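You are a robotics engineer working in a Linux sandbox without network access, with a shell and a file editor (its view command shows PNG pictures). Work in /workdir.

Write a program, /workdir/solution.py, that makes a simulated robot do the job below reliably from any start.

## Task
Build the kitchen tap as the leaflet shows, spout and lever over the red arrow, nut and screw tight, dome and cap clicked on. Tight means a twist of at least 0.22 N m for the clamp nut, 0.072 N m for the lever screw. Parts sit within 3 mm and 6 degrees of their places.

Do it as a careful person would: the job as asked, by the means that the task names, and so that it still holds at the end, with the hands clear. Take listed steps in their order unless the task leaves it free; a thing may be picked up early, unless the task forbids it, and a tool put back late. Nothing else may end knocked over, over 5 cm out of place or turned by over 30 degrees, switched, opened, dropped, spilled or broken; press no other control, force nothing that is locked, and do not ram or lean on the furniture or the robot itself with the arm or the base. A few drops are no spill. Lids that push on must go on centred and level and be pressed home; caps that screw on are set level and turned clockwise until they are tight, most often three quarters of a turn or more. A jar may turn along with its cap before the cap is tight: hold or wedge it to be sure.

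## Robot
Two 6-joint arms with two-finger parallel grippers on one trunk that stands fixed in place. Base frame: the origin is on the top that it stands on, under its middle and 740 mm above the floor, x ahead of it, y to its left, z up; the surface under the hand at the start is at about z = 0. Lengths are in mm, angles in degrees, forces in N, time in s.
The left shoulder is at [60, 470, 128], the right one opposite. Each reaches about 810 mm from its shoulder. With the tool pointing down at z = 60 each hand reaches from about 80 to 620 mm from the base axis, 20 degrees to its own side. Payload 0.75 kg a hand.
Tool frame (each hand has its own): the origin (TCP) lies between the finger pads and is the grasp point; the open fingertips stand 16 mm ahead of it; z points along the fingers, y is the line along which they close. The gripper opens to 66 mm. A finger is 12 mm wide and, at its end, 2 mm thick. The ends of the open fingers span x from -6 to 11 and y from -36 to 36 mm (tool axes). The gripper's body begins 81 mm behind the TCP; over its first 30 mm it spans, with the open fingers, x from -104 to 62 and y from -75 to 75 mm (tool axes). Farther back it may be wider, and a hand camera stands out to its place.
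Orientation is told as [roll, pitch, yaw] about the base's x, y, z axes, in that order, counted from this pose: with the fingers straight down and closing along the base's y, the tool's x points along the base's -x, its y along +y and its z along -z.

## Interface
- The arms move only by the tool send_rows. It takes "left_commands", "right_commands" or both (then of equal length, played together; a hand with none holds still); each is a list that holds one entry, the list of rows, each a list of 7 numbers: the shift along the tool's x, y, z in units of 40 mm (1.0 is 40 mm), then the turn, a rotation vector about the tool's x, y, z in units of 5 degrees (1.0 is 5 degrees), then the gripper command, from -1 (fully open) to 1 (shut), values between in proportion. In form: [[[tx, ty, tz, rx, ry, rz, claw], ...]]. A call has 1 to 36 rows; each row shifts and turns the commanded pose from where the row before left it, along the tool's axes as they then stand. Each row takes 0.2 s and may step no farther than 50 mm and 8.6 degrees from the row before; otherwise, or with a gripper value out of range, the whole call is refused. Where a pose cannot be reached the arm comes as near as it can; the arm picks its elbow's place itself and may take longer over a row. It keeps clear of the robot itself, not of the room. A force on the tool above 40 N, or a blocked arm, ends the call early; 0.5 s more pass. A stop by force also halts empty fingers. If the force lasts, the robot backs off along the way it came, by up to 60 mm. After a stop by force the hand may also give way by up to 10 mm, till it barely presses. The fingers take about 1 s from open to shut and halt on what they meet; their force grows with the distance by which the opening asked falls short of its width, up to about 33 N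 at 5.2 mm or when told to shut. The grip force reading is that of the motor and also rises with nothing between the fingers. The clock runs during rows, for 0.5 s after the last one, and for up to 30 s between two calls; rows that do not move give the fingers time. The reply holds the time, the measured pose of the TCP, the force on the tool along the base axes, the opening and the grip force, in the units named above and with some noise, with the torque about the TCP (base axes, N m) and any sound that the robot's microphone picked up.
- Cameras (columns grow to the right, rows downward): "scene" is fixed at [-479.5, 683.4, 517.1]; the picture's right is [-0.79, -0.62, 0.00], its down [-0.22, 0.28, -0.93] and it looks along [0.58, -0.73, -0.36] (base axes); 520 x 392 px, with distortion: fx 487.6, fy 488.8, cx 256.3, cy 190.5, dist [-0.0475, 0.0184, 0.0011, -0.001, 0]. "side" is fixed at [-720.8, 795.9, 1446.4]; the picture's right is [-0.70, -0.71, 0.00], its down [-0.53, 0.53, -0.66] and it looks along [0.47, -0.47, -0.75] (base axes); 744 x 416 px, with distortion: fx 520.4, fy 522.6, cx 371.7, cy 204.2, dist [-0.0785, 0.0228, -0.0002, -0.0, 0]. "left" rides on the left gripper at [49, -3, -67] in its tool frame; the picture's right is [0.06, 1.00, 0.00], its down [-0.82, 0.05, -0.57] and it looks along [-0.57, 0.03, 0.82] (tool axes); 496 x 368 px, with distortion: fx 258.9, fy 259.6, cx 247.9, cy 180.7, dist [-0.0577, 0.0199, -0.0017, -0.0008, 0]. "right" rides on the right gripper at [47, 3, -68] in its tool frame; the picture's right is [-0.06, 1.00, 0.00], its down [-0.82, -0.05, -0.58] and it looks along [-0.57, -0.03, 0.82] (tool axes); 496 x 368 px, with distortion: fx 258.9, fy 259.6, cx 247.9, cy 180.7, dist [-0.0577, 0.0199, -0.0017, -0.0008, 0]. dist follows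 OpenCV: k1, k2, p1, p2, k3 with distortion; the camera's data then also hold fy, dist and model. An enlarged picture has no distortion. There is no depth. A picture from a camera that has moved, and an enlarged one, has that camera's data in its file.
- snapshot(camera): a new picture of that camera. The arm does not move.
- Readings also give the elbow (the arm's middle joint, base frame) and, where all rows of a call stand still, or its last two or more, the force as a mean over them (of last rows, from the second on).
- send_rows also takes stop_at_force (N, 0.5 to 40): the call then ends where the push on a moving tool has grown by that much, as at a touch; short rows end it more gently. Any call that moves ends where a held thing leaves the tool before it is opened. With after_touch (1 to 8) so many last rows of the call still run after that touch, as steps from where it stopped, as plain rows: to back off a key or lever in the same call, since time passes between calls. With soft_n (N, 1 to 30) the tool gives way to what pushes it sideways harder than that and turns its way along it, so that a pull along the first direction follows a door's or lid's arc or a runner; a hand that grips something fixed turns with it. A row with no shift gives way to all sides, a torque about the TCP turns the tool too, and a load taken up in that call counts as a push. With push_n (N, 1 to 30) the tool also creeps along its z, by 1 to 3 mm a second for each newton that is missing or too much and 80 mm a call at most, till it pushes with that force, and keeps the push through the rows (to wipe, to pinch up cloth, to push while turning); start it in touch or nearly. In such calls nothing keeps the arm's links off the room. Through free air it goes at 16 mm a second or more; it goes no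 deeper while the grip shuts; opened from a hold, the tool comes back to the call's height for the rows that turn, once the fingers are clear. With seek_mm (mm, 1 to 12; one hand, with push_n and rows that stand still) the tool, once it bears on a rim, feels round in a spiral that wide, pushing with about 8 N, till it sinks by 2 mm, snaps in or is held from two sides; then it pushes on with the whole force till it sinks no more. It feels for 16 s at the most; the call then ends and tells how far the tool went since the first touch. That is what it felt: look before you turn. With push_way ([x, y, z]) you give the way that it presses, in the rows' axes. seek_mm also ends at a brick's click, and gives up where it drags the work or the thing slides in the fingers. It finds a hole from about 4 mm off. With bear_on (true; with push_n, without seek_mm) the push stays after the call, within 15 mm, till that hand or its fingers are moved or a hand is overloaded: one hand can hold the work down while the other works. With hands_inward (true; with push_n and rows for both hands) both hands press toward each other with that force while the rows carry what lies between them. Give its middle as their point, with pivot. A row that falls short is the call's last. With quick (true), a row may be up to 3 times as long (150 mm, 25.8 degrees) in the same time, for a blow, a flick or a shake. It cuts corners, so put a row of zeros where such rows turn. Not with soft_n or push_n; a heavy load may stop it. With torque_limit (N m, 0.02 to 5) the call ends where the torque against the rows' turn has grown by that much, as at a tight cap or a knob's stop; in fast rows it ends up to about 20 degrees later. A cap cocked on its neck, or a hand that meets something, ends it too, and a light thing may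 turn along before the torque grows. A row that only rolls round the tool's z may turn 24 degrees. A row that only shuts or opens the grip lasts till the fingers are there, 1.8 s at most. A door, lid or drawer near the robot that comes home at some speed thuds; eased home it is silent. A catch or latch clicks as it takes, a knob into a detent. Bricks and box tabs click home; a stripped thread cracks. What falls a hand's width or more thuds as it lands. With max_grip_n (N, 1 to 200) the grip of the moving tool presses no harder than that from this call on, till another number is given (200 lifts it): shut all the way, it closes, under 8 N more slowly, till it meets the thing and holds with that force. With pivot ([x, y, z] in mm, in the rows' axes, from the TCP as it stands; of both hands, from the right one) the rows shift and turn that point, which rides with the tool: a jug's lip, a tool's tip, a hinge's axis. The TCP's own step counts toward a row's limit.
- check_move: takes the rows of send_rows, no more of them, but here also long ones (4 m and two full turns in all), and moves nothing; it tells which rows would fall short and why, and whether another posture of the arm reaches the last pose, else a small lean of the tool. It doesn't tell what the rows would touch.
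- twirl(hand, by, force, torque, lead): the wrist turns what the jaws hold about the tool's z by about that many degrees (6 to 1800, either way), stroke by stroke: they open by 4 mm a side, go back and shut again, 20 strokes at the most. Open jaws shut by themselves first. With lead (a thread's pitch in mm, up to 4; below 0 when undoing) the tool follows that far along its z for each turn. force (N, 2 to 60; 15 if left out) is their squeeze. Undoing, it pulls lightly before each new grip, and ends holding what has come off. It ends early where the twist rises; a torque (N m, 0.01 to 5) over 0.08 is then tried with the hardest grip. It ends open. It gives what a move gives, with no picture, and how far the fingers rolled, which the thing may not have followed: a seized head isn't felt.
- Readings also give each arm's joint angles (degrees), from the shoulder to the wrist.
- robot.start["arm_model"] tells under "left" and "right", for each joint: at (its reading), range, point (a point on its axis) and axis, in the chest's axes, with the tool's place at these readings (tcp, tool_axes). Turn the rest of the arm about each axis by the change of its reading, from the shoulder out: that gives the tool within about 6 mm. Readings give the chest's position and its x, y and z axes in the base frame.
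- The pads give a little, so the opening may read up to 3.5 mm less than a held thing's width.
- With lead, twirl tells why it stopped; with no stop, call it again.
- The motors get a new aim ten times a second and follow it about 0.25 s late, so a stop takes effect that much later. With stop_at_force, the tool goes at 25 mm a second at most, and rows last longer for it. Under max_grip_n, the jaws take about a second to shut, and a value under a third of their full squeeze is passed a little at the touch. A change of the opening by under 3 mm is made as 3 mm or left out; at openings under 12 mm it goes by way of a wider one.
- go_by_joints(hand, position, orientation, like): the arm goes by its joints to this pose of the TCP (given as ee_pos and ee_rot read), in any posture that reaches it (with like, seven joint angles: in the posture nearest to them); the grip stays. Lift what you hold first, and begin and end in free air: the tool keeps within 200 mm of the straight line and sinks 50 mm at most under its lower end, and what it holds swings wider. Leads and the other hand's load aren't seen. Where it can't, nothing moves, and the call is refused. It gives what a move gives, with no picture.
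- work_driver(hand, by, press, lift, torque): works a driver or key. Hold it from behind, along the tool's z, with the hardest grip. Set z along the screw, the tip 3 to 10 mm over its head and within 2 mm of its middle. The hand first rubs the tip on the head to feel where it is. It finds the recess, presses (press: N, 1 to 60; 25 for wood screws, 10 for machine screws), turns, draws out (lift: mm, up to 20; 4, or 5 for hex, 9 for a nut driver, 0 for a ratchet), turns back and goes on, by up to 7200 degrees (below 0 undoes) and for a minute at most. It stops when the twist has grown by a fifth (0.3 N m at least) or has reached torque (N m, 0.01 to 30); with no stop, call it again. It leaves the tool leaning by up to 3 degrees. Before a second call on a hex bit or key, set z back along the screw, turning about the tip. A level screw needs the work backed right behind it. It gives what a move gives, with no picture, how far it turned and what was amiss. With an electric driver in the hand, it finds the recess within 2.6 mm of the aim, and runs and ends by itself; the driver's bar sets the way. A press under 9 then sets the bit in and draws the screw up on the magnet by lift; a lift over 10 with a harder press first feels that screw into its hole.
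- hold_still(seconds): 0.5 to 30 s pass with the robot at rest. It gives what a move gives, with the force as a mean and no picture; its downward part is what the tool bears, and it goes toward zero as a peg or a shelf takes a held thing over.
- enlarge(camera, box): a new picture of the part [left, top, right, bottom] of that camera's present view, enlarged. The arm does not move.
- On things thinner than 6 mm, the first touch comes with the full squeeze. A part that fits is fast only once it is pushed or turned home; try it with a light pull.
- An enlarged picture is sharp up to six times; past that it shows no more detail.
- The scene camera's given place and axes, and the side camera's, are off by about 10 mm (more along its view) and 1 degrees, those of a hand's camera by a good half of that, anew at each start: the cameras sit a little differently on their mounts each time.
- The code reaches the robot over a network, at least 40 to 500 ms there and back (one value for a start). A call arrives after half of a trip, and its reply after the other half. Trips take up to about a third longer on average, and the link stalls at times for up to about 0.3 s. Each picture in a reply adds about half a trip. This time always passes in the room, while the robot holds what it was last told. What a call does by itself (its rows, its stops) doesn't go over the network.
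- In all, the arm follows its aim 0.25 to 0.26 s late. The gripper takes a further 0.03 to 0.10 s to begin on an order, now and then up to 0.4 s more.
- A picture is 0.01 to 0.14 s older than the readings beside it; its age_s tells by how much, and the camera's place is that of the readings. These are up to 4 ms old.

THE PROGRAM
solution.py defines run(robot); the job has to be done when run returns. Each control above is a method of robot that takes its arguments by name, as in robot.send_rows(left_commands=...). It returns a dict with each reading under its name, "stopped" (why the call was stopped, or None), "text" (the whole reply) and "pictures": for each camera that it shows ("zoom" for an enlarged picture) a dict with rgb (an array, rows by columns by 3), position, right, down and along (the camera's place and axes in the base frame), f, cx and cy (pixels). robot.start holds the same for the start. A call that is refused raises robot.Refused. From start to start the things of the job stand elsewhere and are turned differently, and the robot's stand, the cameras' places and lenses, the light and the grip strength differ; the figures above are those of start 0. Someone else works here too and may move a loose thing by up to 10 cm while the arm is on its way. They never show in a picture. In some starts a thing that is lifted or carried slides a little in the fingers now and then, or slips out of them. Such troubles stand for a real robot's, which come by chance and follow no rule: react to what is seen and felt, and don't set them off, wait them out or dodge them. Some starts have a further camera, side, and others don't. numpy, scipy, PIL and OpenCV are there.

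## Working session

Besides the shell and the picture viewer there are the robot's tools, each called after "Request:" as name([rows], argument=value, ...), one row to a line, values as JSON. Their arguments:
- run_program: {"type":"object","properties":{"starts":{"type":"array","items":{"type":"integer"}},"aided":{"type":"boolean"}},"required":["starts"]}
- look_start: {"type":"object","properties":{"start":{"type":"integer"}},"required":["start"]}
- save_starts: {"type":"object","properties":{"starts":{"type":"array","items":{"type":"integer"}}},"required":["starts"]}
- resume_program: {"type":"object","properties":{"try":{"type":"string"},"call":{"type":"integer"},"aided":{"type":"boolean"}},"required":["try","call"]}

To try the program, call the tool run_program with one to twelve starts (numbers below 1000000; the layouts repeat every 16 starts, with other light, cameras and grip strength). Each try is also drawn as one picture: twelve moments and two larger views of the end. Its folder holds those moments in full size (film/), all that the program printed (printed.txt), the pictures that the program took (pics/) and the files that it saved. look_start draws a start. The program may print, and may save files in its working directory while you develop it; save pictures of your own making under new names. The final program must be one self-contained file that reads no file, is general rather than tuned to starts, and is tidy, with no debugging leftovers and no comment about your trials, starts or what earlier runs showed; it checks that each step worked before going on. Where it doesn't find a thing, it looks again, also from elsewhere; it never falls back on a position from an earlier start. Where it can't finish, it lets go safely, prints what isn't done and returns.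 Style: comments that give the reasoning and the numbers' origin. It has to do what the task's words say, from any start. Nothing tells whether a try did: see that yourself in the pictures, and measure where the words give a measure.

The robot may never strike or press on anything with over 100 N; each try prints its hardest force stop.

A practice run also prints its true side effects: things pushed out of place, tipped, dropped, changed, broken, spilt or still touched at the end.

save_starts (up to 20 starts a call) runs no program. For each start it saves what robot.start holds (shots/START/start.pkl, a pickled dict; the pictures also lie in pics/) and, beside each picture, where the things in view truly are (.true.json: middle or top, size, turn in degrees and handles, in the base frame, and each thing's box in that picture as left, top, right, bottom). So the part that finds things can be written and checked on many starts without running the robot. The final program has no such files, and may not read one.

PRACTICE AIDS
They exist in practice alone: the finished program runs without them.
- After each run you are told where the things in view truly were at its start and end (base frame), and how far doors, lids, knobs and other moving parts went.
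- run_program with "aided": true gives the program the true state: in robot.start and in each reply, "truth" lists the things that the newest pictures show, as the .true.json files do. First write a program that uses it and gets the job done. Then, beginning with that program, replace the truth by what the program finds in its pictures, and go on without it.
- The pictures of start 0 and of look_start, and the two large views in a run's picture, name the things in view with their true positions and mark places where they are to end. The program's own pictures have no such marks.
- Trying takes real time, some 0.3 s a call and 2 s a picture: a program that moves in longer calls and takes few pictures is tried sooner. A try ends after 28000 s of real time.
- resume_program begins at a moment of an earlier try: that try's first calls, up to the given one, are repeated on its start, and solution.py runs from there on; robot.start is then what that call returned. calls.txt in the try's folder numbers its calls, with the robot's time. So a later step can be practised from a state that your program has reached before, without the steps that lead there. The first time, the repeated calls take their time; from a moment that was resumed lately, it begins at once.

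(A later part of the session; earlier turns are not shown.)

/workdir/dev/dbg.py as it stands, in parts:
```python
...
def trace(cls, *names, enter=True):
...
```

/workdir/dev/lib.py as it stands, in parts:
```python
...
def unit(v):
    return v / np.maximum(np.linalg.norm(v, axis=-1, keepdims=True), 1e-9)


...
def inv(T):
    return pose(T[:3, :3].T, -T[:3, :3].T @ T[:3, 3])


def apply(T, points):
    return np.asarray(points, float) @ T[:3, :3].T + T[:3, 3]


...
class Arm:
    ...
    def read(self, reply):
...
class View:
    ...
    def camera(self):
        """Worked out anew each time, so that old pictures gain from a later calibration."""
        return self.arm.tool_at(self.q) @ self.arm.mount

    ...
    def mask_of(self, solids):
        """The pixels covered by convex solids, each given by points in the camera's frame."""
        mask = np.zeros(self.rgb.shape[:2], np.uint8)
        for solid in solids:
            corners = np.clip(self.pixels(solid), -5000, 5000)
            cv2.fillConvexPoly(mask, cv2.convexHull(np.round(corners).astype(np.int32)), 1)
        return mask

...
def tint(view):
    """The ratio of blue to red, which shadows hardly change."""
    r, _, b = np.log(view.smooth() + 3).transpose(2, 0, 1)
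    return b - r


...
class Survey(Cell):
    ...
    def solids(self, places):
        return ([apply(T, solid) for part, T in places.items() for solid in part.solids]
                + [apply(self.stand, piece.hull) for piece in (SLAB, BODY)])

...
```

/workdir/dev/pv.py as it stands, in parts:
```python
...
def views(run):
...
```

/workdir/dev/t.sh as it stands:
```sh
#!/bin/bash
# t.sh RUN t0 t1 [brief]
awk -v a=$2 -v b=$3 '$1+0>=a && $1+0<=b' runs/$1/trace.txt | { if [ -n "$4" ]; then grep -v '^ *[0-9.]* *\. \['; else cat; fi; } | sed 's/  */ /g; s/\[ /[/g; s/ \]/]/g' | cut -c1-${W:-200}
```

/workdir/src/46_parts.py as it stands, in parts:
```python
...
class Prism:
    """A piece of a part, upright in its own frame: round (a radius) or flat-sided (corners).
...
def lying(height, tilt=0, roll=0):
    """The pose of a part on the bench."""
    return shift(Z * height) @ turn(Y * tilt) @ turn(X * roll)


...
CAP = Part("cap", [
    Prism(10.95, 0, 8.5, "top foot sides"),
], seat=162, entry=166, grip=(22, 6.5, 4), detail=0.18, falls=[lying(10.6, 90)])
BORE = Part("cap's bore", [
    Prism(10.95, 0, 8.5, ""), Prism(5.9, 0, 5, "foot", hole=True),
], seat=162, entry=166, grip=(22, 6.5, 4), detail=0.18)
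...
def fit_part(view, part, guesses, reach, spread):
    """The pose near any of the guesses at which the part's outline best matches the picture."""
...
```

```bash
cd /workdir && cat dev/pv.py; W=170 bash dev/t.sh 038_start124 2206 3400 brief | grep -E "!! (relook|take)|>>|BEST|take\(|set_down|=====|RESULT" | cut -c1-150 | head -60; export OMP_NUM_THREADS=1; python3 dev/pv.py 4 0.8 038_start124 193r 194r 207r 208r 193 194 207 208; grep -n "CAP = " -A8 src/46_parts.py
```

```text
"""pv.py cols scale RUN idx[r].. RUN idx.. -> v/a.png: pictures by view index, with their fits drawn"""
from ol import *
def views(run):
    S=pickle.load(open(run+'/state.pkl','rb')); L=pickle.load(open(run+'/log.pkl','rb'))
    for c,p in L[0][2]['pictures'].items(): p['rgb']=cv2.imread(f'{run}/pics/000_{c}.png')[:,:,::-1]
    rb=Dummy(); rb.start=L[0][2]; arms={s:Arm(rb,s) for s in('left','right')}
    for s,a in arms.items(): a.set_errors(S['errors'][s])
    files=sorted([f for f in glob.glob(run+'/pics/*.png') if not os.path.basename(f).startswith('000')],key=lambda f:int(os.path.basename(f).split('_')[0])); out=[]
    for d,f in zip(S['views'],files):
        v=View.__new__(View); v.__dict__.update(d); v.rgb=np.ascontiguousarray(cv2.imread(f)[:,:,::-1]); v.arm=arms.get(d['side']); v.part=BYNAME.get(d.get('part')); v.size=np.array(v.rgb.shape[1::-1]); v.index=len(out); v.file=f; out.append(v)
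    S['arms']=arms; S['robot']=rb
    return S,out
BYNAME={p.name:p for p in PARTS}
if __name__=='__main__':
    ims=[]
    if os.path.exists('v/a.png'): os.remove('v/a.png')
    for i in sys.argv[3:]:
        if '_' in i: S,vs=views('runs/'+i); run=i; continue
        v=vs[int(i.rstrip('r'))]; im=v.rgb[:,:,::-1].copy()
        for n,T,s,c in ([] if i.endswith('r') else sorted(getattr(v,'fits',[]),key=lambda f:-f[2]*f[3])[:1]):
            if n in BYNAME: draw(v,BYNAME[n].outline,T,hidden=v.fingers(BYNAME[n]),im=im)
        cv2.putText(im,f'{run[9:]}:{v.index} t{v.clock:.0f}',(3,14),0,.5,(0,0,255)); ims.append(cv2.resize(im,(496,368)))
    mont(ims,'v/a.png',int(sys.argv[1]),float(sys.argv[2]))
2206.3 BEST v242 cap Fit([140.2 29.8 11.1] h-75.2 l89.6 s0.91 n53) mark [142.4 21.6 11.2] true ([142.0, 28.0, 11.0], 15.0, 90, [-4.0, 26.0]) [('cap', 
2206.3 take(right,cap,[-6.6 0. 20.] h180.0 l130.4) #1389
2220.9 BEST v243 cap Fit([139.8 30.3 10.3] h127.3 l90.0 s0.89 n51) mark [142. 22.1 10.3] true ([142.0, 28.0, 11.0], 15.0, 90, [-4.0, 26.0]) [('cap', 0
2237.6 set_down(right,[130. -80. 0.] h135.0 l0.0) #1404
2280.4 BEST v249 cap Fit([247.6 -66.6 60.6] h-90.2 l90.1 s0.60 n35) mark [247.6 -58.1 60.6] true ([130.0, -79.0, 5.0], -90.0, 180, [0.0, 11.0]) [('cap
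2283.9 BEST v250 cap Fit([241.6 -68. 64.5] h-93.6 l91.0 s0.47 n27) mark [242.2 -59.5 64.3] true ([130.0, -79.0, 5.0], -90.0, 180, [0.0, 11.0]) [('cap'
2288.2 BEST v251 cap Fit([269.4 -29.9 63.5] h-7.9 l89.0 s0.21 n10) mark [277.8 -31. 63.7] true ([130.0, -79.0, 5.0], -90.0, 180, [0.0, 11.0]) [('cap',
2294.0 BEST v252 cap Fit([276.5 -28. 57.7] h176.0 l89.3 s0.19 n11) mark [268. -27.5 57.8] true ([130.0, -79.0, 5.0], -90.0, 180, [0.0, 11.0]) [('cap',
2296.7 BEST v253 cap Fit([128.5 -79.8 3.2] h1.7 l0.0 s0.84 n27) mark [128.5 -79.8 11.7] true ([130.0, -79.0, 5.0], -90.0, 180, [0.0, 11.0]) [('cap', 0
2296.7 take(right,cap,[5.8 -3.3 -6.9] h-30.0 l50.0) #1438
2306.7 BEST v254 cap Fit([128.3 -80.2 9.6] h-173.0 l179.7 s1.00 n21) mark [128.3 -80.2 1.1] true ([130.0, -79.0, 5.0], -90.0, 180, [0.0, 11.0]) [('cap
2322.0 set_down(right,[140. 20. 10.9] h14.8 l89.9) #1450
2373.0 BEST v260 cap Fit([356.8 76.3 13.6] h0.3 l91.1 s0.26 n15) mark [348.3 76.2 13.5] true ([138.0, 26.0, 11.0], -165.0, 90, [-4.0, 26.0]) [('cap', 
2380.9 BEST v261 cap Fit([325.2 70.6 7.3] h-178.8 l90.5 s0.39 n22) mark [333.7 70.8 7.2] true ([138.0, 26.0, 11.0], -165.0, 90, [-4.0, 26.0]) [('cap',
2386.4 BEST v262 cap Fit([136.7 28.4 10.1] h-74.7 l89.5 s0.83 n48) mark [138.9 20.2 10.2] true ([138.0, 26.0, 11.0], -165.0, 90, [-4.0, 26.0]) [('cap'
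2386.4 take(right,cap,[-6.6 0. 20.] h180.0 l130.5) #1482
2404.3 BEST v263 cap Fit([136.4 28.7 10.5] h105.0 l90.1 s0.86 n49) mark [138.7 20.5 10.5] true ([138.0, 26.0, 11.0], -165.0, 90, [-4.0, 26.0]) [('cap'
2425.9 set_down(right,[130. -80. 0.] h135.0 l0.0) #1501
2470.2 BEST v269 cap Fit([244. -66.5 60.7] h89.8 l90.0 s0.59 n34) mark [244. -58. 60.7] true ([132.0, -79.0, 5.0], 11.0, 180, [0.0, 11.0]) [('cap', 0.
2473.9 BEST v270 cap Fit([240.6 -58.4 60.7] h88.4 l90.1 s0.49 n28) mark [240.4 -66.9 60.7] true ([132.0, -79.0, 5.0], 11.0, 180, [0.0, 11.0]) [('cap',
2478.5 BEST v271 cap Fit([264.7 -64.7 57.7] h-90.2 l97.7 s0.57 n33) mark [264.7 -56.2 56.6] true ([132.0, -79.0, 5.0], 11.0, 180, [0.0, 11.0]) [('cap'
2484.4 BEST v272 cap Fit([279. -31.3 60.6] h-7.6 l90.0 s0.12 n6) mark [270.6 -30.1 60.6] true ([132.0, -79.0, 5.0], 11.0, 180, [0.0, 11.0]) [('cap', 0
2487.1 BEST v273 cap Fit([130.3 -78.8 2.9] h3.1 l0.0 s0.94 n30) mark [130.3 -78.8 11.4] true ([132.0, -79.0, 5.0], 11.0, 180, [0.0, 11.0]) [('cap', 0.
2487.1 take(right,cap,[5.8 -3.3 -6.9] h-30.0 l50.0) #1536
2499.9 BEST v274 cap Fit([130.1 -79.3 10.] h-177.0 l179.9 s1.00 n19) mark [130.1 -79.3 1.5] true ([132.0, -79.0, 5.0], 11.0, 180, [0.0, 11.0]) [('cap'
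2515.3 set_down(right,[140. 20. 11.] h15.1 l90.1) #1548
2560.5 ===== cap ([142.0, 28.0, 11.0], -166.0, 90, [-4.0, 26.0]) #1571
2575.6 BEST v280 cap Fit([140.5 29.9 10.4] h-75.9 l89.8 s0.97 n56) mark [142.5 21.7 10.4] true ([142.0, 28.0, 11.0], -166.0, 90, [-4.0, 26.0]) [('cap'
2575.6 take(right,cap,[-6.6 0. 19.9] h180.0 l130.2) #1581
2592.2 BEST v281 cap Fit([140.2 30.2 10.2] h-76.1 l90.0 s0.88 n50) mark [142.2 21.9 10.2] true ([142.0, 28.0, 11.0], -166.0, 90, [-4.0, 26.0]) [('cap'
2609.6 set_down(right,[130. -80. 0.] h150.0 l0.0) #1597
2655.5 BEST v287 cap Fit([247.3 -58. 57.5] h89.8 l90.2 s0.60 n35) mark [247.3 -66.5 57.5] true ([131.0, -77.0, 5.0], 115.0, 180, [0.0, 11.0]) [('cap',
2659.2 BEST v288 cap Fit([241.1 -67. 60.9] h91.6 l89.9 s0.42 n24) mark [240.9 -58.5 60.9] true ([131.0, -77.0, 5.0], 115.0, 180, [0.0, 11.0]) [('cap',
2663.9 BEST v289 cap Fit([275.3 -28.9 57.7] h1.4 l88.3 s0.21 n12) mark [283.8 -28.6 57.9] true ([131.0, -77.0, 5.0], 115.0, 180, [0.0, 11.0]) [('cap',
2669.6 BEST v290 cap Fit([278.5 -5.9 64.5] h-11.6 l90.7 s0.21 n12) mark [270.2 -4.2 64.4] true ([131.0, -77.0, 5.0], 115.0, 180, [0.0, 11.0]) [('cap',
2672.2 BEST v291 cap Fit([129.9 -77.5 3.6] h-2.0 l0.0 s0.94 n30) mark [129.9 -77.5 12.1] true ([131.0, -77.0, 5.0], 115.0, 180, [0.0, 11.0]) [('cap', 
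2672.2 take(right,cap,[5.8 -3.3 -6.9] h-30.0 l50.0) #1633
2684.5 BEST v292 cap Fit([129.7 -78. 9.5] h171.7 l179.8 s1.00 n20) mark [129.6 -78. 1.] true ([131.0, -77.0, 5.0], 115.0, 180, [0.0, 11.0]) [('cap', 1
2702.2 set_down(right,[140. 20. 10.9] h15.1 l90.0) #1648
2762.8 BEST v298 cap Fit([271.5 -7. 57.3] h-119.5 l85.9 s0.40 n23) mark [267.4 -14.4 57.9] true ([142.0, 25.0, 11.0], 15.0, 90, [-2.0, 24.0]) [('cap',
2768.8 BEST v299 cap Fit([277.6 -11.5 60.7] h113.5 l90.3 s0.33 n19) mark [280.9 -19.3 60.7] true ([142.0, 25.0, 11.0], 15.0, 90, [-2.0, 24.0]) [('cap'
2778.6 BEST v300 cap Fit([140.2 27.7 10.2] h104.7 l91.1 s0.88 n51) mark [142.4 19.5 10.] true ([142.0, 25.0, 11.0], 15.0, 90, [-2.0, 24.0]) [('cap', 0
2778.6 take(right,cap,[-6.9 0. 19.8] h180.0 l128.9) #1685
2794.5 BEST v301 cap Fit([139.9 28.1 10.1] h104.2 l90.1 s0.91 n52) mark [142.1 19.9 10.1] true ([142.0, 25.0, 11.0], 15.0, 90, [-2.0, 24.0]) [('cap', 
2820.5 set_down(right,[130. -80. 0.] h135.0 l0.0) #1708
2865.8 BEST v307 cap Fit([247.2 -66.5 57.6] h-90.1 l90.0 s0.60 n35) mark [247.2 -58. 57.6] true ([131.0, -79.0, 5.0], -146.0, 180, [0.0, 11.0]) [('cap
2869.5 BEST v308 cap Fit([241.6 -59.7 63.5] h-91.2 l87.6 s0.49 n28) mark [241.4 -68.2 63.8] true ([131.0, -79.0, 5.0], -146.0, 180, [0.0, 11.0]) [('ca
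2874.0 BEST v309 cap Fit([272.7 -30.7 63.5] h-18.7 l88.8 s0.20 n11) mark [280.8 -33.4 63.6] true ([131.0, -79.0, 5.0], -146.0, 180, [0.0, 11.0]) [('ca
2880.0 BEST v310 cap Fit([266.1 -28.4 53.] h0.0 l0.0 s0.20 n11) mark [266.1 -28.4 61.5] true ([131.0, -79.0, 5.0], -146.0, 180, [0.0, 11.0]) [('cap', 
2883.3 BEST v311 cap Fit([130.3 -79. 3.1] h1.5 l0.0 s0.94 n30) mark [130.3 -79. 11.6] true ([131.0, -79.0, 5.0], -146.0, 180, [0.0, 11.0]) [('cap', 0.
2883.3 take(right,cap,[-3.3 5.8 -6.9] h120.0 l50.0) #1744
2897.1 BEST v312 cap Fit([130.7 -77.7 10.8] h-177.9 l179.9 s1.00 n15) mark [130.7 -77.7 2.3] true ([131.0, -79.0, 5.0], -146.0, 180, [0.0, 11.0]) [('c
2913.9 set_down(right,[140. 20. 11.] h-165.1 l90.2) #1758
2985.5 BEST v318 cap Fit([274.4 -28.6 57.6] h-179.5 l91.7 s0.19 n11) mark [282.9 -28.4 57.4] true ([138.0, 25.0, 11.0], -165.0, 90, [-4.0, 26.0]) [('c
2991.6 BEST v319 cap Fit([277.7 -11.3 60.8] h114.9 l90.0 s0.33 n19) mark [281.3 -19. 60.8] true ([138.0, 25.0, 11.0], -165.0, 90, [-4.0, 26.0]) [('cap
3001.3 BEST v320 cap Fit([135.8 27.2 8.9] h-75.5 l89.0 s0.90 n52) mark [137.9 18.9 9.1] true ([138.0, 25.0, 11.0], -165.0, 90, [-4.0, 26.0]) [('cap', 
3001.3 take(right,cap,[-6.5 0. 20.] h180.0 l131.0) #1797
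3017.4 BEST v321 cap Fit([135.5 27.9 10.6] h111.4 l90.2 s0.86 n49) mark [137.6 19.7 10.5] true ([138.0, 25.0, 11.0], -165.0, 90, [-4.0, 26.0]) [('cap'
3032.8 set_down(right,[130. -80. 0.] h135.0 l0.0) #1810
3071.6 ===== cap ([131.0, -81.0, 5.0], 90.0, 180, [0.0, 11.0]) #1832
170:CAP = Part("cap", [
171-    Prism(10.95, 0, 8.5, "top foot sides"),
172-], seat=162, entry=166, grip=(22, 6.5, 4), detail=0.18, falls=[lying(10.6, 90)])
173-BORE = Part("cap's bore", [
174-    Prism(10.95, 0, 8.5, ""), Prism(5.9, 0, 5, "foot", hole=True),
175-], seat=162, entry=166, grip=(22, 6.5, 4), detail=0.18)
176-PARTS = [BASE_RING, SPOUT, SLIP_RING, CARTRIDGE, NUT, DOME, LEVER, SCREW, CAP]  # in the leaflet's order
177-
178-
```

View /workdir/v/a.png

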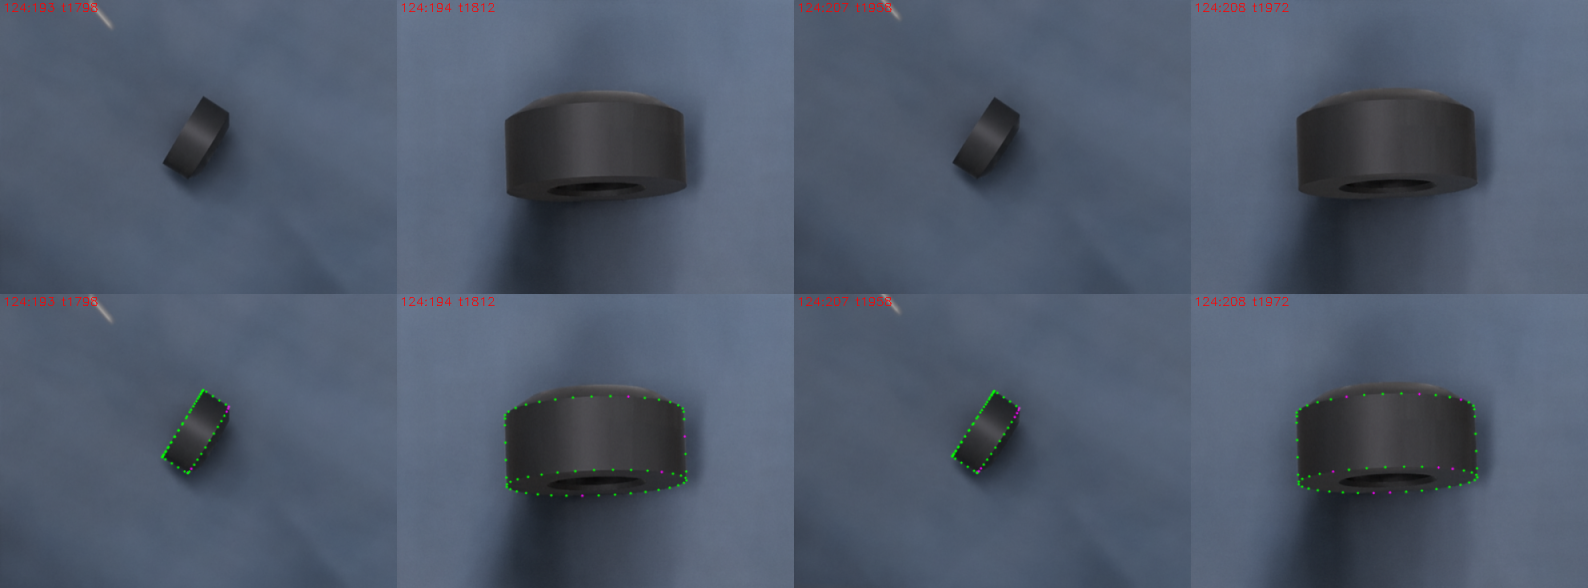

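```bash
cd /workdir && cat src/45_shapes.py; sed -n 1,95p src/46_parts.py; sed -n 176,215p src/46_parts.py
```

```text
# ---------------------------------------------------------------- the stand and the hand

# The stand's frame lies on the bench under the tap body, with x along the red arrow.
SLAB_TOP, SLAB_BACK, SLAB_FRONT, SLAB_SIDE, SLAB_BEVEL = 50.0, -74.5, 75.5, 55.0, 2.5
BODY_RADIUS, BODY_TOP = 20.5, 124.0
ARROW = np.c_[[67.1, 50.9, 50.9, 37.5, 37.5, 50.9, 50.9], [0, 16, 5.3, 5.3, -5.3, -5.3, -16], [SLAB_TOP] * 7]


def stand_outline(eye):
    outline = Outline()
    for a, b in zip(ARROW, np.roll(ARROW, -1, 0)):
        outline.line(a, b, cross(b - a, Z), RED, int(np.linalg.norm(b - a) / 2.4))
    corners = np.array([(SLAB_FRONT, SLAB_SIDE, SLAB_TOP), (SLAB_BACK, SLAB_SIDE, SLAB_TOP),
                        (SLAB_BACK, -SLAB_SIDE, SLAB_TOP), (SLAB_FRONT, -SLAB_SIDE, SLAB_TOP)])
    for a, b in zip(corners, np.roll(corners, -1, 0)):
        outward = unit(cross(b - a, Z))
        behind = (a - eye) @ outward
        if behind > 0:  # only the far edges stand out against the bench
            bevel = SLAB_BEVEL * (outward if behind > eye[2] - SLAB_TOP else Z)
            outline.line(a - bevel, b - bevel, outward, PALE, 20)
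    # Drop what the body hides: lines of sight that pass through it below its top.
    sight = outline.points[:, None] + (eye - outline.points)[:, None] * \
        np.linspace(0, (BODY_TOP + 2 - SLAB_TOP) / max(eye[2] - SLAB_TOP, 80), 30)[:, None]
    outline.keep(np.hypot(sight[..., 0], sight[..., 1]).min(1) > BODY_RADIUS + 2)
    outline.flanks(BODY_RADIUS, SLAB_TOP, BODY_TOP, eye, YELLOW, 16)
    facing = swing(Z, X, eye)
    spread = math.degrees(math.acos(min(1.0, BODY_RADIUS / math.hypot(*eye[:2]))))
    far_rim = facing + np.linspace(spread + 6, 354 - spread, 30)
    outline.circle(BODY_RADIUS, BODY_TOP, YELLOW, far_rim[np.abs(wrap(far_rim - 180)) > 16])  # but for the notch
    if spread > 50:
        outline.circle(BODY_RADIUS, SLAB_TOP, YELLOW, facing + np.linspace(6 - spread, spread - 6, 20))
    return outline


# A fingertip ends 15.8 mm ahead of the TCP and spans x from -1.3 to 8.7, so its middle is off the tool's axis.
TIP_Z, TIP_FAR, TIP_NEAR, TIP_THICKNESS = 15.8, -1.3, 8.7, 1.6
FINGER_TAPER = [0.38, 0.2, 0.11, 0.42]  # growth per mm behind the tip: far side, camera side, inner face, back


def finger_section(width, back):
    """Corners of the +y finger some mm behind its tip: far inner, near inner, near outer, far outer."""
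    far, near = TIP_FAR - FINGER_TAPER[0] * back, TIP_NEAR + FINGER_TAPER[1] * back
    inner = width / 2 + FINGER_TAPER[2] * back
    outer = width / 2 + TIP_THICKNESS + FINGER_TAPER[3] * min(back, 56)
    return np.c_[[far, near, near, far], [inner, inner, outer, outer], np.full(4, TIP_Z - back)]


def finger_solids(width):
    """Each finger as two convex pieces: the blade, and the knuckle beside the camera."""
    blade = np.vstack([finger_section(width, back) for back in (0, 56, 75)])
    knuckle = np.vstack([finger_section(width, 54), finger_section(width, 64) + 9 * X,
                         finger_section(width, 76) + 6 * X])
    return [solid * [1, side, 1] for solid in (blade, knuckle) for side in (1, -1)]


def finger_outline(width):
    outline = Outline()
    for side in (1, -1):
        tip, root = (finger_section(width, back) * [1, side, 1] for back in (0, 14))
        outline.line(tip[0], tip[1], -side * Y, DARK, 14)
        outline.line(tip[0], root[0], -side * Y, DARK, 14)
        outline.line(tip[2], root[2], X, DARK, 14)
    return outline


# ---------------------------------------------------------------- the parts

class Prism:
    """A piece of a part, upright in its own frame: round (a radius) or flat-sided (corners).

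    edges names those that show well. A chrome wall mirrors the bench, so its foot does not.
    """

    def __init__(self, section, low, high, edges, mix=ANY, hole=False, frame=np.eye(4)):
        self.low, self.high, self.edges, self.mix, self.hole, self.frame = low, high, edges, mix, hole, frame
        self.radius = section if np.isscalar(section) else None
        self.corners = compass(np.arange(0, 360, 15)) * section if self.radius else section
        sides = np.roll(self.corners, -1, 0) - self.corners
        self.normals = unit(np.cross(sides, Z))
        if self.radius:
            angles = np.linspace(0, 360, 20 + 4 * int(section / 3), endpoint=False)
            self.rim = compass(angles) * section, compass(angles + 90), compass(angles)
        else:
            counts = np.clip(np.linalg.norm(sides, axis=1) / 3, 4, 40).astype(int)
            which, part = np.array([(k, (i + 0.5) / n) for k, n in enumerate(counts) for i in range(n)]).T
            which = which.astype(int)
            self.rim = self.corners[which] + sides[which] * part[:, None], unit(sides)[which], self.normals[which]

    @property
    def hull(self):
        return apply(self.frame, np.vstack([self.corners + Z * self.low, self.corners + Z * self.high]))

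    def skin(self):
        """Points all over its wall and top."""
        heights = np.linspace(self.low, self.high, 2 + int((self.high - self.low) / 4))
        return apply(self.frame, np.vstack([self.rim[0] + Z * height for height in heights]
                                           + [self.rim[0] * share + Z * self.high for share in np.arange(0, 1, 0.125)]))

    def holds(self, points):
        """Which points are inside; a margin of 0.15 mm keeps an edge from hiding itself."""
        local, margin = apply(inv(self.frame), points), -0.15 if self.hole else 0.15
        inside = (local[:, 2] > self.low + margin) & (local[:, 2] < self.high - margin)
        if self.radius:
            inside &= local[:, 0] ** 2 + local[:, 1] ** 2 < (self.radius - margin) ** 2
        else:
            inside[inside] = (local[inside] @ self.normals.T < (self.corners * self.normals).sum(1) - margin).all(1)
        return inside

    def outline(self, eye):
        eye, outline = apply(inv(self.frame), eye), Outline()
        points, along, outward = self.rim
        for name, height, facing in (("top", self.high, eye[2] > self.high), ("foot", self.low, eye[2] < self.low)):
            if name in self.edges:
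                side = -outward if self.hole else outward
                between_faces = (((eye - points) * side).sum(1) > 0) == facing
                outline.add(points + Z * height, along, side, np.where(between_faces[:, None], ANY, self.mix))
        if "sides" in self.edges:
            count = int(np.clip((self.high - self.low) / min(2.5, (self.radius or 9) / 2.5), 4, 24))
            if self.radius:
                outline.flanks(self.radius, self.low, self.high, eye, self.mix, count)
            else:
                facing = ((eye - self.corners) * self.normals).sum(1) > 0
                for corner in self.corners[facing != np.roll(facing, 1)]:
                    outline.line(corner + Z * self.low, corner + Z * self.high, corner - self.corners.mean(0),
                                 self.mix, count)
        outline.rows[:, :3] = outline.rows[:, :3] @ self.frame[:3, :3].T
        outline.rows[:, 0] += self.frame[:3, 3]
        return outline


def box(back, front, side):
    return np.array([(front, side, 0), (back, side, 0), (back, -side, 0), (front, -side, 0)], float)


def twelve_sided(radius):
    return compass(np.arange(15, 360, 30)) * radius


def lying(height, tilt=0, roll=0):
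    """The pose of a part on the bench."""
    return shift(Z * height) @ turn(Y * tilt) @ turn(X * roll)


SIGHT_STEPS = np.r_[0.6, np.arange(1.5, 30, 1.5), np.arange(30, 120, 3)]


class Part:
    """A part in the frame it has on the tap: the origin under its hub, x along the arrow.

    Once it has fallen over it shows other edges, which on_side and inverted give.
    """

    def __init__(self, name, pieces, seat, entry, grip, yaws=range(0, 360, 15), period=0, detail=0.25,
                 rests=(lying(0),), falls=(), on_side=(), inverted=()):
        self.name, self.pieces = name, pieces
        self.seat, self.entry = seat, entry  # the origin's height when home, and where it first meets the tap
        self.span, self.waist, self.bite = grip  # its width and height where gripped; how far the tips reach past
        self.yaws = yaws  # the turns at which it can be gripped
PARTS = [BASE_RING, SPOUT, SLIP_RING, CARTRIDGE, NUT, DOME, LEVER, SCREW, CAP]  # in the leaflet's order


def before(part):
    return PARTS[:PARTS.index(part)]


def built_on(part):
    """The part together with what is on the tap before it, which hides some of its edges."""
    under = [(BODY, 0)] + [(piece, other.seat) for other in before(part) for piece in other.pieces if not piece.hole]
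    whole = copy.copy(part)
    whole.pieces = part.pieces + [Prism(piece.radius or piece.corners, piece.low, piece.high, "",
                                        frame=shift(Z * (seat - part.seat)) @ piece.frame) for piece, seat in under]
    return whole


def fit_part(view, part, guesses, reach, spread):
    """The pose near any of the guesses at which the part's outline best matches the picture."""
    shape = part.fallen[int(lean(guesses[0]) > 135)] if part.toppled(guesses[0]) else part
    coarse, fine = (Overlay(v, v.camera, shape.outline, v.fingers(part))
                    for v in (view.reduced(guesses[0][:3, 3], part.detail * k) for k in (3, 1)))
    starts = sorted((coarse.slide(T, reach) + (T,) for T in guesses), key=lambda start: -start[1])[:3]
    fits = [refine([fine], refine([coarse], T, guess, spread, (3, 2)).pose, guess, spread) for T, _, guess in starts]
    return max(fits + [refine([fine], guesses[0], guesses[0], spread)], key=worth)


def worth(fit):
    return fit.count * fit.share


def fit_on_tap(view, part, home):
    """The part's pose on the tap, where it may have stuck at any height above its seat."""
    rises = np.arange(-2, min(part.entry - part.seat, 30) + 4, 2)
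    turns = [turn(Z * yaw) @ turn(Y * droop) for yaw in (range(-12, 13, 4) if part.period else (0,))
             for droop in ((0, 4) if part is LEVER else (0,))]  # the lever droops till its screw is tight
    guesses = [shift(Z * rise) @ home @ turned for rise in rises for turned in turns]
    return fit_part(view, built_on(part), [home] + guesses, 1.5, [3, 3, 10, 1, 1, 3])
```

```bash
cd /workdir && sed -n 75,220p src/40_vision.py
```

```text
        mask = self.mask_of([apply(inv(self.arm.mount), solid) for solid in solids])
        return cv2.dilate(mask, np.ones((7, 7), np.uint8))


class Outline:
    """Points along a thing's visible edges: place, direction, outward side and kind of edge."""

    def __init__(self):
        self.rows = np.zeros((0, 4, 3))

    def add(self, points, along, outward, mix):
        self.rows = np.concatenate([self.rows, np.stack(np.broadcast_arrays(points, along, outward, mix), 1)])

    def line(self, a, b, outward, mix, count):
        a, b = np.asarray(a, float), np.asarray(b, float)
        self.add(a + (b - a) * np.linspace(0.12, 0.88, count)[:, None], unit(b - a), outward, mix)

    def circle(self, radius, height, mix, angles, outward=1):
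        spokes = compass(angles)
        self.add(spokes * radius + Z * height, compass(angles + 90), spokes * outward, mix)

    def flanks(self, radius, low, high, eye, mix, count):
        """The two lines along which an upright cylinder turns away from the eye."""
        distance = math.hypot(*eye[:2])
        if distance > 1.5 * radius:
            spread = math.degrees(math.acos(radius / distance))
            for spoke in compass(swing(Z, X, eye) + np.array([spread, -spread])):
                self.line(spoke * radius + Z * low, spoke * radius + Z * high, spoke, mix, count)

    def keep(self, which):
        self.rows = self.rows[which]
        return self

    @property
    def points(self):
        return self.rows[:, 0]


class Overlay:
    """An outline laid over one picture."""

    def __init__(self, view, camera, outline, hidden):
        self.view, self.to_camera, self.outline, self.hidden = view, inv(camera), outline, hidden
        self.image = view.smooth()
        self.slopes = np.stack([cv2.Sobel(self.image, cv2.CV_32F, *d, ksize=3) / 8 for d in ((1, 0), (0, 1))])
        # Most of any picture is plain, so the median slope is the camera's grain.
        self.grain = max(0.8, float(np.median(np.linalg.norm(self.slopes[0, ::3, ::3], axis=-1))))

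    def lay(self, T):
        """Model points in sight, their pixels, outward normals in the picture and colour mixes."""
        relative = self.to_camera @ T
        points, along, outward, mix = self.outline(inv(relative)[:3, 3]).rows.transpose(1, 0, 2)
        at, ahead, outside = (self.view.pixels(apply(relative, points + 0.1 * d)) for d in (0, along, outward))
        normals = unit(ahead - at)[:, ::-1] * [1, -1]
        normals *= np.where(((outside - at) * normals).sum(1, keepdims=True) < 0, -1, 1)
        seen = self.view.shows(at)
        columns, rows = np.round(at[seen]).astype(int).T
        seen[seen] = self.hidden[rows, columns] == 0
        return points[seen], at[seen], normals[seen], mix[seen]

    def edge_maps(self):
        """For each direction, how clearly (0 to 1) each pixel lies on an edge of that direction."""
        return edge_maps(self.slopes, self.grain) * (self.hidden == 0)

    def slide(self, T, reach):
        """The best place for the outline within reach (mm) across the line of sight, and its score."""
        points, at, normals, _ = self.lay(T)
        if len(at) < 12:
            return T, -np.inf
        scale = apply(self.to_camera @ T, points.mean(0))[2] / self.view.f
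        span = int(min(reach / scale, 150)) + 1
        votes = np.zeros((2 * span + 1, 2 * span + 1), np.float32)
        for corner, direction in zip(np.round(at).astype(int) - span, direction_of(normals)):
            (left, top), (right, bottom) = np.maximum(corner, 0), np.minimum(corner + 2 * span + 1, self.view.size)
            votes[top - corner[1]:bottom - corner[1], left - corner[0]:right - corner[0]] += \
                self.edge_maps[direction, top:bottom, left:right]
        _, score, _, best = cv2.minMaxLoc(votes)
        return shift((np.array(best) - span) * scale @ self.to_camera[:2, :3]) @ T, score - len(at) / 4

    def match(self, T, reach):
        """For each model point, the likeliest edge within reach (pixels) along its normal."""
        points, at, normals, mix = self.lay(T)
        if not len(at):
            return points, at, normals, np.zeros(0)
        steps = np.arange(-reach - 3.5, reach + 3.6, 0.5)
        lines, aside = at[:, None] + normals[:, None] * steps[:, None], normals[:, None, ::-1] * [1.4, -1.4]
        colours = np.mean([cv2.remap(self.image, (lines + k * aside).astype(np.float32), None, cv2.INTER_LINEAR,
                                     borderMode=cv2.BORDER_REPLICATE) for k in (-1, 0, 1)], 0)  # evens out a thread
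        fall = colours[:, :-2] - colours[:, 2:]
        rise = np.where(mix.any(1)[:, None], 1.5 * np.einsum("nsc,nc->ns", fall, mix), np.linalg.norm(fall, axis=2))
        before, here, after, steps = rise[:, 4:-6], rise[:, 5:-5], rise[:, 6:-4], steps[6:-6]
        sharp = here - np.minimum(rise[:, :-10], rise[:, 10:]).clip(0)  # a shadow's slope goes on to both sides
        clarity = np.where((here >= before) & (here > after) & (sharp > 2.5 * self.grain) & (sharp > 0.3 * here),
                           sharp / (np.abs(sharp) + 8 * self.grain), 0)
        pick = np.arange(len(at)), (clarity * np.exp(-0.5 * (steps / reach) ** 2)).argmax(1)
        between = 0.25 * (before[pick] - after[pick]) / np.minimum(before[pick] - 2 * here[pick] + after[pick], -1e-6)
        offsets = steps[pick[1]] + np.clip(between, -0.5, 0.5)
        return points, at + normals * offsets[:, None], normals, clarity[pick]


def direction_of(normals):
    return np.round(np.arctan2(normals[..., 1], normals[..., 0]) / np.pi * DIRECTIONS).astype(int) % DIRECTIONS


def edge_maps(slopes, grain):
    xx, xy, yy = ((slopes[i] * slopes[j]).sum(-1) for i, j in ((0, 0), (0, 1), (1, 1)))
    energy = xx + yy + 1e-6
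    # Dividing by the strongest slope nearby keeps a glaring edge as thin as a faint one.
    clarity = np.sqrt(energy / (cv2.dilate(energy, np.ones((5, 5), np.uint8)) + (5 * grain) ** 2))
    maps = []
    for c, s, _ in compass(np.arange(DIRECTIONS) * 180 / DIRECTIONS).tolist():
        maps.append(clarity * ((c * c * xx + 2 * c * s * xy + s * s * yy) / energy) ** 4)
    return np.array(maps)


Fit = collections.namedtuple("Fit", "pose share count information")


def refine(overlays, T, expected, spread, reaches=(4, 3, 2, 1.5)):
    """Move a pose until its outline lies on the pictures' edges.

    spread tells how far (degrees about, mm along the bench's axes) it may be from the expected one.
    The result's share is the part of the outline in sight that found an edge.
    """
    def varied(six):
        return pose(rot(six[:3]) @ expected[:3, :3], expected[:3, 3] + six[3:])

    def misses(moved):
        return np.concatenate([((o.view.pixels(apply(o.to_camera @ moved, points)) - found) * normals).sum(1)
                               for o, (points, found, normals, _) in zip(overlays, matches)])

    x, prior = np.r_[rotvec(T @ inv(expected)), (T - expected)[:3, 3]], np.diag(1 / np.square(spread))
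    for reach in reaches:
        matches = [overlay.match(varied(x), reach) for overlay in overlays]
        clarity = np.concatenate([match[3] for match in matches])
        if len(clarity) < 12:
            return Fit(T, 0.0, 0, np.zeros((6, 6)))
        for _ in range(3):
            miss, slope = jacobian(lambda six: misses(varied(six)), x)
            weights = clarity / (1 + (miss / (0.3 * reach)) ** 2)
            x = x - np.linalg.solve(slope.T * weights @ slope + prior, slope.T @ (weights * miss) + prior @ x)
    T = varied(x)
    miss, slope = jacobian(lambda six: misses(T @ from_six(six)), np.zeros(6))
    hits = (np.abs(miss) < 1.0) & (clarity > 0)
    return Fit(T, hits.mean(), int(hits.sum()), slope[hits].T @ slope[hits])
```

```bash
cd /workdir && sed -n 95,170p src/46_parts.py; grep -n "^RED\|RED =\|RED," src/*.py | head -3; cat > dev/t28.py <<'EOF'
from pv import *
CROWN=Prism(6,8.5,10.2,"")
for run in sorted(glob.glob('runs/0[23]*_start*')):
    if not os.path.exists(run+'/trace.txt') or not os.path.exists(run+'/state.pkl'): continue
    txt=open(run+'/trace.txt').read()
    import re
    idx=[int(m) for m in re.findall(r'BEST v(\d+) cap .*s(?:0\.[789]\d|1\.00) .*, (?:9\d|8\d), \[',txt)]
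    if not idx: continue
    S,vs=views(run)
    for i in idx:
        v=vs[i]; T=v.fits[0][1]
        towards = unit(apply(inv(T), v.camera[:3, 3]) - 4.25*Z)[2]
        poses=[T, T @ lying(8.5, 180)]
        op=poses[0 if towards<0 else 1]
        f=fit_part(v,BORE,[op],1.5,np.ones(6))
        body=v.mask_of([apply(inv(v.camera)@T,CAP.solids[0])])
        keys=[v.mask_of([apply(inv(v.camera)@P,CROWN.hull)])>body for P in poses]
        print(run[5:],i,'towards',round(towards,2),'bore',round(f.share,2),f.count,'area',[k.sum() for k in keys],'tint',[round(float(tint(v)[k].mean()),2) if k.any() else None for k in keys])
EOF
export OMP_NUM_THREADS=1; python3 dev/t28.py
```

```text
        self.yaws = yaws  # the turns at which it can be gripped
        self.period = period  # the turn after which it looks the same again; 0 for a round part
        self.detail = detail  # mm to a pixel for fitting it
        self.rests, self.falls = list(rests), list(falls)  # how it is laid out; how else it may lie after a fall
        self.fallen = [Part(name, shown, seat, entry, grip) if shown else self for shown in (on_side, inverted)]
        self.mark = Z * (-5 if lean(rests[0]) > 45 else pieces[0].high)  # what it is sought by: its top, or its middle
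        self.solids = [piece.hull for piece in pieces if not piece.hole]
        self.corners = np.vstack(self.solids)
        self.skin = np.vstack([piece.skin() for piece in pieces if not piece.hole])
        self.skin = self.skin[np.unique(np.round(self.skin / 3), axis=0, return_index=True)[1]]

    def toppled(self, T):
        return lean(T) > 45 + lean(self.rests[0])

    def holds(self, points):
        inside = np.zeros(len(points), bool)
        for piece in self.pieces:
            inside[piece.holds(points)] = not piece.hole
        return inside

    def hides(self, points, eye):
        sight = points[:, None] + unit(eye - points)[:, None] * SIGHT_STEPS[:, None]
        return self.holds(sight.reshape(-1, 3)).reshape(sight.shape[:2]).any(1)

    def outline(self, eye):
        outline = Outline()
        outline.rows = np.concatenate([piece.outline(eye).rows for piece in self.pieces if piece.edges])
        return outline.keep(~self.hides(outline.points, eye))


BODY = Prism(BODY_RADIUS, SLAB_TOP, BODY_TOP, "")
SLAB = Prism(box(SLAB_BACK, SLAB_FRONT, SLAB_SIDE), 0, SLAB_TOP, "")
BASE_RING = Part("base ring", [
    Prism(28.0, 0, 10, "top"), Prism(22.6, 9.4, 10, "top", hole=True), Prism(21.45, 0, 9.15, "top", hole=True),
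], seat=50, entry=124, grip=(54, 7, 4.5))
SPOUT = Part("spout", [
    Prism(25.9, 0, 48, "top"), Prism(9.5, 30, 175, "sides", frame=shift(Z * 16) @ turn(Y * 71.5)),
    Prism(10, 52, 80, "", frame=shift(X * 181)), Prism(21.3, 0, 48, "top", hole=True),
], seat=59, entry=124, grip=(50, 45, 3.5), yaws=(90, 270), period=360, detail=0.35,
    rests=[lying(6.3, 14), lying(0)], falls=[lying(25, 5, 90), lying(25, 5, -90)], on_side=[
    Prism(25.9, 0, 48, "top foot sides"), Prism(9.5, 30, 175, "sides", frame=shift(Z * 16) @ turn(Y * 71.5)),
])
SLIP_RING = Part("slip ring", [
    Prism(26.0, 0, 5, "top foot"), Prism(21.4, 0, 5, "top", hole=True),
], seat=107, entry=124, grip=(50, 4.5, 3.5), rests=[lying(0), lying(12)])
CARTRIDGE = Part("cartridge", [
    Prism(17.5, 0, 33.5, "top foot sides"), Prism(12.1, 33.5, 48, "top foot sides"),
    Prism(box(-4.75, 4.75, 4.75), 48, 66, "top foot sides", YELLOW),
    Prism(box(-20.5, -17, 3), 23, 33, "top foot sides", RED),
], seat=91, entry=124, grip=(24, 44, 4.5), period=360, falls=[lying(17, 90)], on_side=[
    Prism(17.5, 0, 33.5, "top foot sides"), Prism(12.1, 33.5, 48, "top sides"), Prism(6, 48, 66, ""),
])
NUT = Part("clamp nut", [
    Prism(twelve_sided(24.4), 0, 14, "top foot sides", YELLOW), Prism(twelve_sided(13.35), 0, 14, "top", hole=True),
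], seat=115, entry=124, grip=(47, 8, 5), yaws=range(0, 360, 30), period=30)
DOME = Part("dome", [
    Prism(27.9, 0, 17.9, "top"), Prism(24.8, 17, 23, "top"), Prism(14.3, 0, 25, "top", hole=True),
], seat=111.5, entry=129, grip=(54, 13, 5), falls=[lying(25, 180)], inverted=[
    Prism(27.9, 0, 1, "foot"), Prism(25.7, 0, 1, "foot", hole=True), Prism(14.3, 24.5, 25, "foot", hole=True),
])
LEVER = Part("lever", [
    Prism(18.5, 0, 16.5, ""), Prism(17.6, 16, 18, "top"), Prism(box(17, 84.7, 8), 7, 13, "top"),
    Prism(box(17, 82.2, 5.6), 12, 15.5, "top"), Prism(2.8, 0, 18, "top", hole=True),
], seat=144, entry=157, grip=(37, 10, 5), yaws=(0, 30, 150, 180, 210, 330), period=360,
    rests=[lying(1.9, 6), lying(0)], falls=[lying(18, 178), lying(18, 7, 90), lying(18, 7, -90)], on_side=[
    Prism(box(-17, 17, 8.75), 0, 0.1, "top", frame=lying(8.75, 0, 90)),
    Prism(box(19, 84, 3), 0, 0.1, "top", frame=lying(11.5, 0, 90)),
], inverted=[
    Prism(18.0, 0, 18, "foot"), Prism(box(17, 84.7, 8), 10, 13, "foot"), Prism(box(17, 82.2, 5.6), 7.5, 11, "foot"),
    Prism(2.8, 13, 18, "foot", hole=True), Prism(box(-5.2, 5.2, 5.2), 0, 13, "foot", hole=True),
])
SCREW = Part("screw", [
    Prism(4.3, 0, 3, "foot sides"), Prism(3.55, 2.8, 4.1, "top"), Prism(2.3, -13.1, 0, "sides"),
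    Prism(1.85, -13.8, -13.1, "foot"),
], seat=162, entry=171.3, grip=(8.6, 1.5, 2.6), yaws=(0, 12, -12), rests=[lying(4.2, 80)])
CAP = Part("cap", [
src/40_vision.py:8:RED = np.array([1.0, -1.0, 0.0])
src/45_shapes.py:14:        outline.line(a, b, cross(b - a, Z), RED, int(np.linalg.norm(b - a) / 2.4))
027_start10 102 towards -0.04 bore 1.0 24 area [np.int64(368), np.int64(425)] tint [-0.05, 0.23]
027_start12 110 towards -0.02 bore 1.0 24 area [np.int64(363), np.int64(408)] tint [0.24, 0.18]
027_start12 111 towards 0.67 bore 0.83 20 area [np.int64(0), np.int64(0)] tint [None, None]
027_start12 131 towards -0.02 bore 1.0 24 area [np.int64(352), np.int64(406)] tint [0.24, 0.18]
027_start12 132 towards 0.66 bore 0.79 19 area [np.int64(0), np.int64(0)] tint [None, None]
027_start12 145 towards -0.02 bore 1.0 24 area [np.int64(364), np.int64(418)] tint [0.24, 0.18]
027_start12 146 towards 0.67 bore 0.79 19 area [np.int64(0), np.int64(0)] tint [None, None]
027_start12 159 towards 0.02 bore 1.0 24 area [np.int64(390), np.int64(356)] tint [0.26, 0.1]
027_start12 160 towards 0.73 bore 0.67 16 area [np.int64(0), np.int64(0)] tint [None, None]
027_start13 101 towards -0.02 bore 1.0 24 area [np.int64(368), np.int64(412)] tint [0.26, 0.37]
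027_start13 102 towards 0.53 bore 0.17 4 area [np.int64(0), np.int64(0)] tint [None, None]
027_start2 141 towards 0.02 bore 1.0 24 area [np.int64(462), np.int64(422)] tint [0.38, 0.04]
027_start2 228 towards 1.0 bore 0.5 12 area [np.int64(0), np.int64(0)] tint [None, None]
027_start2 229 towards -0.03 bore 1.0 24 area [np.int64(328), np.int64(370)] tint [-0.12, 0.03]
027_start2 232 towards -0.02 bore 1.0 24 area [np.int64(332), np.int64(378)] tint [0.38, 0.02]
027_start2 307 towards -0.03 bore 1.0 24 area [np.int64(347), np.int64(400)] tint [0.3, 0.03]
027_start2 362 towards -0.03 bore 1.0 24 area [np.int64(329), np.int64(365)] tint [0.09, 0.1]
027_start2 372 towards 0.97 bore 0.46 11 area [np.int64(0), np.int64(0)] tint [None, None]
027_start2 374 towards -0.03 bore 1.0 24 area [np.int64(333), np.int64(377)] tint [0.33, 0.03]
027_start2 395 towards 1.0 bore 0.46 11 area [np.int64(0), np.int64(0)] tint [None, None]
027_start2 396 towards -0.02 bore 1.0 24 area [np.int64(301), np.int64(360)] tint [-0.12, 0.03]
027_start2 397 towards 0.98 bore 0.33 8 area [np.int64(0), np.int64(0)] tint [None, None]
027_start2 399 towards -0.02 bore 1.0 24 area [np.int64(341), np.int64(380)] tint [0.39, 0.03]
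027_start2 427 towards 1.0 bore 0.46 11 area [np.int64(0), np.int64(0)] tint [None, None]
027_start2 428 towards -0.02 bore 1.0 24 area [np.int64(367), np.int64(403)] tint [0.26, 0.26]
027_start2 481 towards -0.02 bore 1.0 24 area [np.int64(358), np.int64(405)] tint [0.39, 0.03]
027_start4 103 towards -0.02 bore 0.83 20 area [np.int64(344), np.int64(395)] tint [-0.0, 0.16]
027_start4 104 towards 0.14 bore 0.46 11 area [np.int64(1522), np.int64(928)] tint [-0.09, 0.19]
027_start7 111 towards -0.02 bore 1.0 24 area [np.int64(367), np.int64(397)] tint [-0.05, 0.13]
027_start7 112 towards 0.83 bore 0.08 2 area [np.int64(0), np.int64(0)] tint [None, None]
027_start9 108 towards -0.02 bore 1.0 24 area [np.int64(367), np.int64(403)] tint [-0.0, 0.25]
027_start9 109 towards 0.56 bore 0.21 5 area [np.int64(0), np.int64(0)] tint [None, None][ WARN:0@33.556] global loadsave.cpp:275 findDecoder imread_('runs/030_start12/pics/000_scene.png'): can't open/read file: check file path/integrity
Traceback (most recent call last):
  File "/workdir/dev/t28.py", line 9, in <module>
    S,vs=views(run)
         ~~~~~^^^^^
  File "/workdir/dev/pv.py", line 5, in views
    for c,p in L[0][2]['pictures'].items(): p['rgb']=cv2.imread(f'{run}/pics/000_{c}.png')[:,:,::-1]
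                                                     ~~~~~~~~~~~~~~~~~~~~~~~~~~~~~~~~~~~~~^^^^^^^^^^
TypeError: 'NoneType' object is not subscriptable
```

```bash
cd /workdir && sed -i "s/runs\/0\[23\]\*_start\*/runs\/03*_start*/; s/    if not idx: continue/    if not idx or not os.path.exists(run+'\/pics\/000_scene.png'): continue/" dev/t28.py && export OMP_NUM_THREADS=1; python3 dev/t28.py | sed 's/np.int64//g'
```

```text
034_start113 189 towards -0.02 bore 1.0 24 area [(363), (398)] tint [0.2, 0.08]
034_start113 190 towards 0.7 bore 0.67 16 area [(0), (0)] tint [None, None]
034_start113 191 towards 0.12 bore 0.46 11 area [(1240), (870)] tint [-0.03, 0.21]
034_start113 192 towards 0.69 bore 0.75 18 area [(0), (0)] tint [None, None]
034_start113 193 towards 0.13 bore 0.42 10 area [(1280), (837)] tint [-0.05, 0.21]
038_start124 193 towards 0.02 bore 1.0 24 area [(413), (360)] tint [0.26, 0.14]
038_start124 194 towards 0.17 bore 0.88 21 area [(1169), (668)] tint [0.27, 0.01]
038_start124 207 towards 0.02 bore 1.0 24 area [(392), (342)] tint [0.27, 0.15]
038_start124 208 towards 0.17 bore 0.88 21 area [(1150), (619)] tint [0.27, 0.0]
038_start124 242 towards 0.02 bore 1.0 24 area [(410), (342)] tint [0.26, 0.14]
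038_start124 243 towards 0.18 bore 0.92 22 area [(1064), (536)] tint [0.27, -0.01]
038_start124 262 towards -0.03 bore 1.0 24 area [(362), (378)] tint [0.26, 0.12]
038_start124 263 towards 0.17 bore 0.92 22 area [(1163), (660)] tint [0.29, 0.0]
038_start124 280 towards 0.02 bore 1.0 24 area [(413), (377)] tint [0.26, 0.14]
038_start124 281 towards 0.18 bore 0.88 21 area [(1078), (551)] tint [0.28, 0.0]
038_start124 300 towards -0.02 bore 1.0 24 area [(353), (400)] tint [0.25, 0.15]
038_start124 301 towards 0.17 bore 0.96 23 area [(1068), (574)] tint [0.28, 0.0]
038_start124 320 towards 0.02 bore 1.0 24 area [(404), (358)] tint [0.26, 0.14]
038_start124 321 towards 0.17 bore 0.92 22 area [(1151), (579)] tint [0.28, 0.0]
038_start124 344 towards 0.02 bore 1.0 24 area [(412), (339)] tint [0.26, 0.14]
038_start124 345 towards 0.17 bore 0.92 22 area [(1140), (645)] tint [0.27, -0.0]
038_start124 366 towards 0.02 bore 1.0 24 area [(396), (355)] tint [0.12, 0.26]
038_start124 367 towards 0.62 bore 0.0 0 area [(0), (0)] tint [None, None]
```

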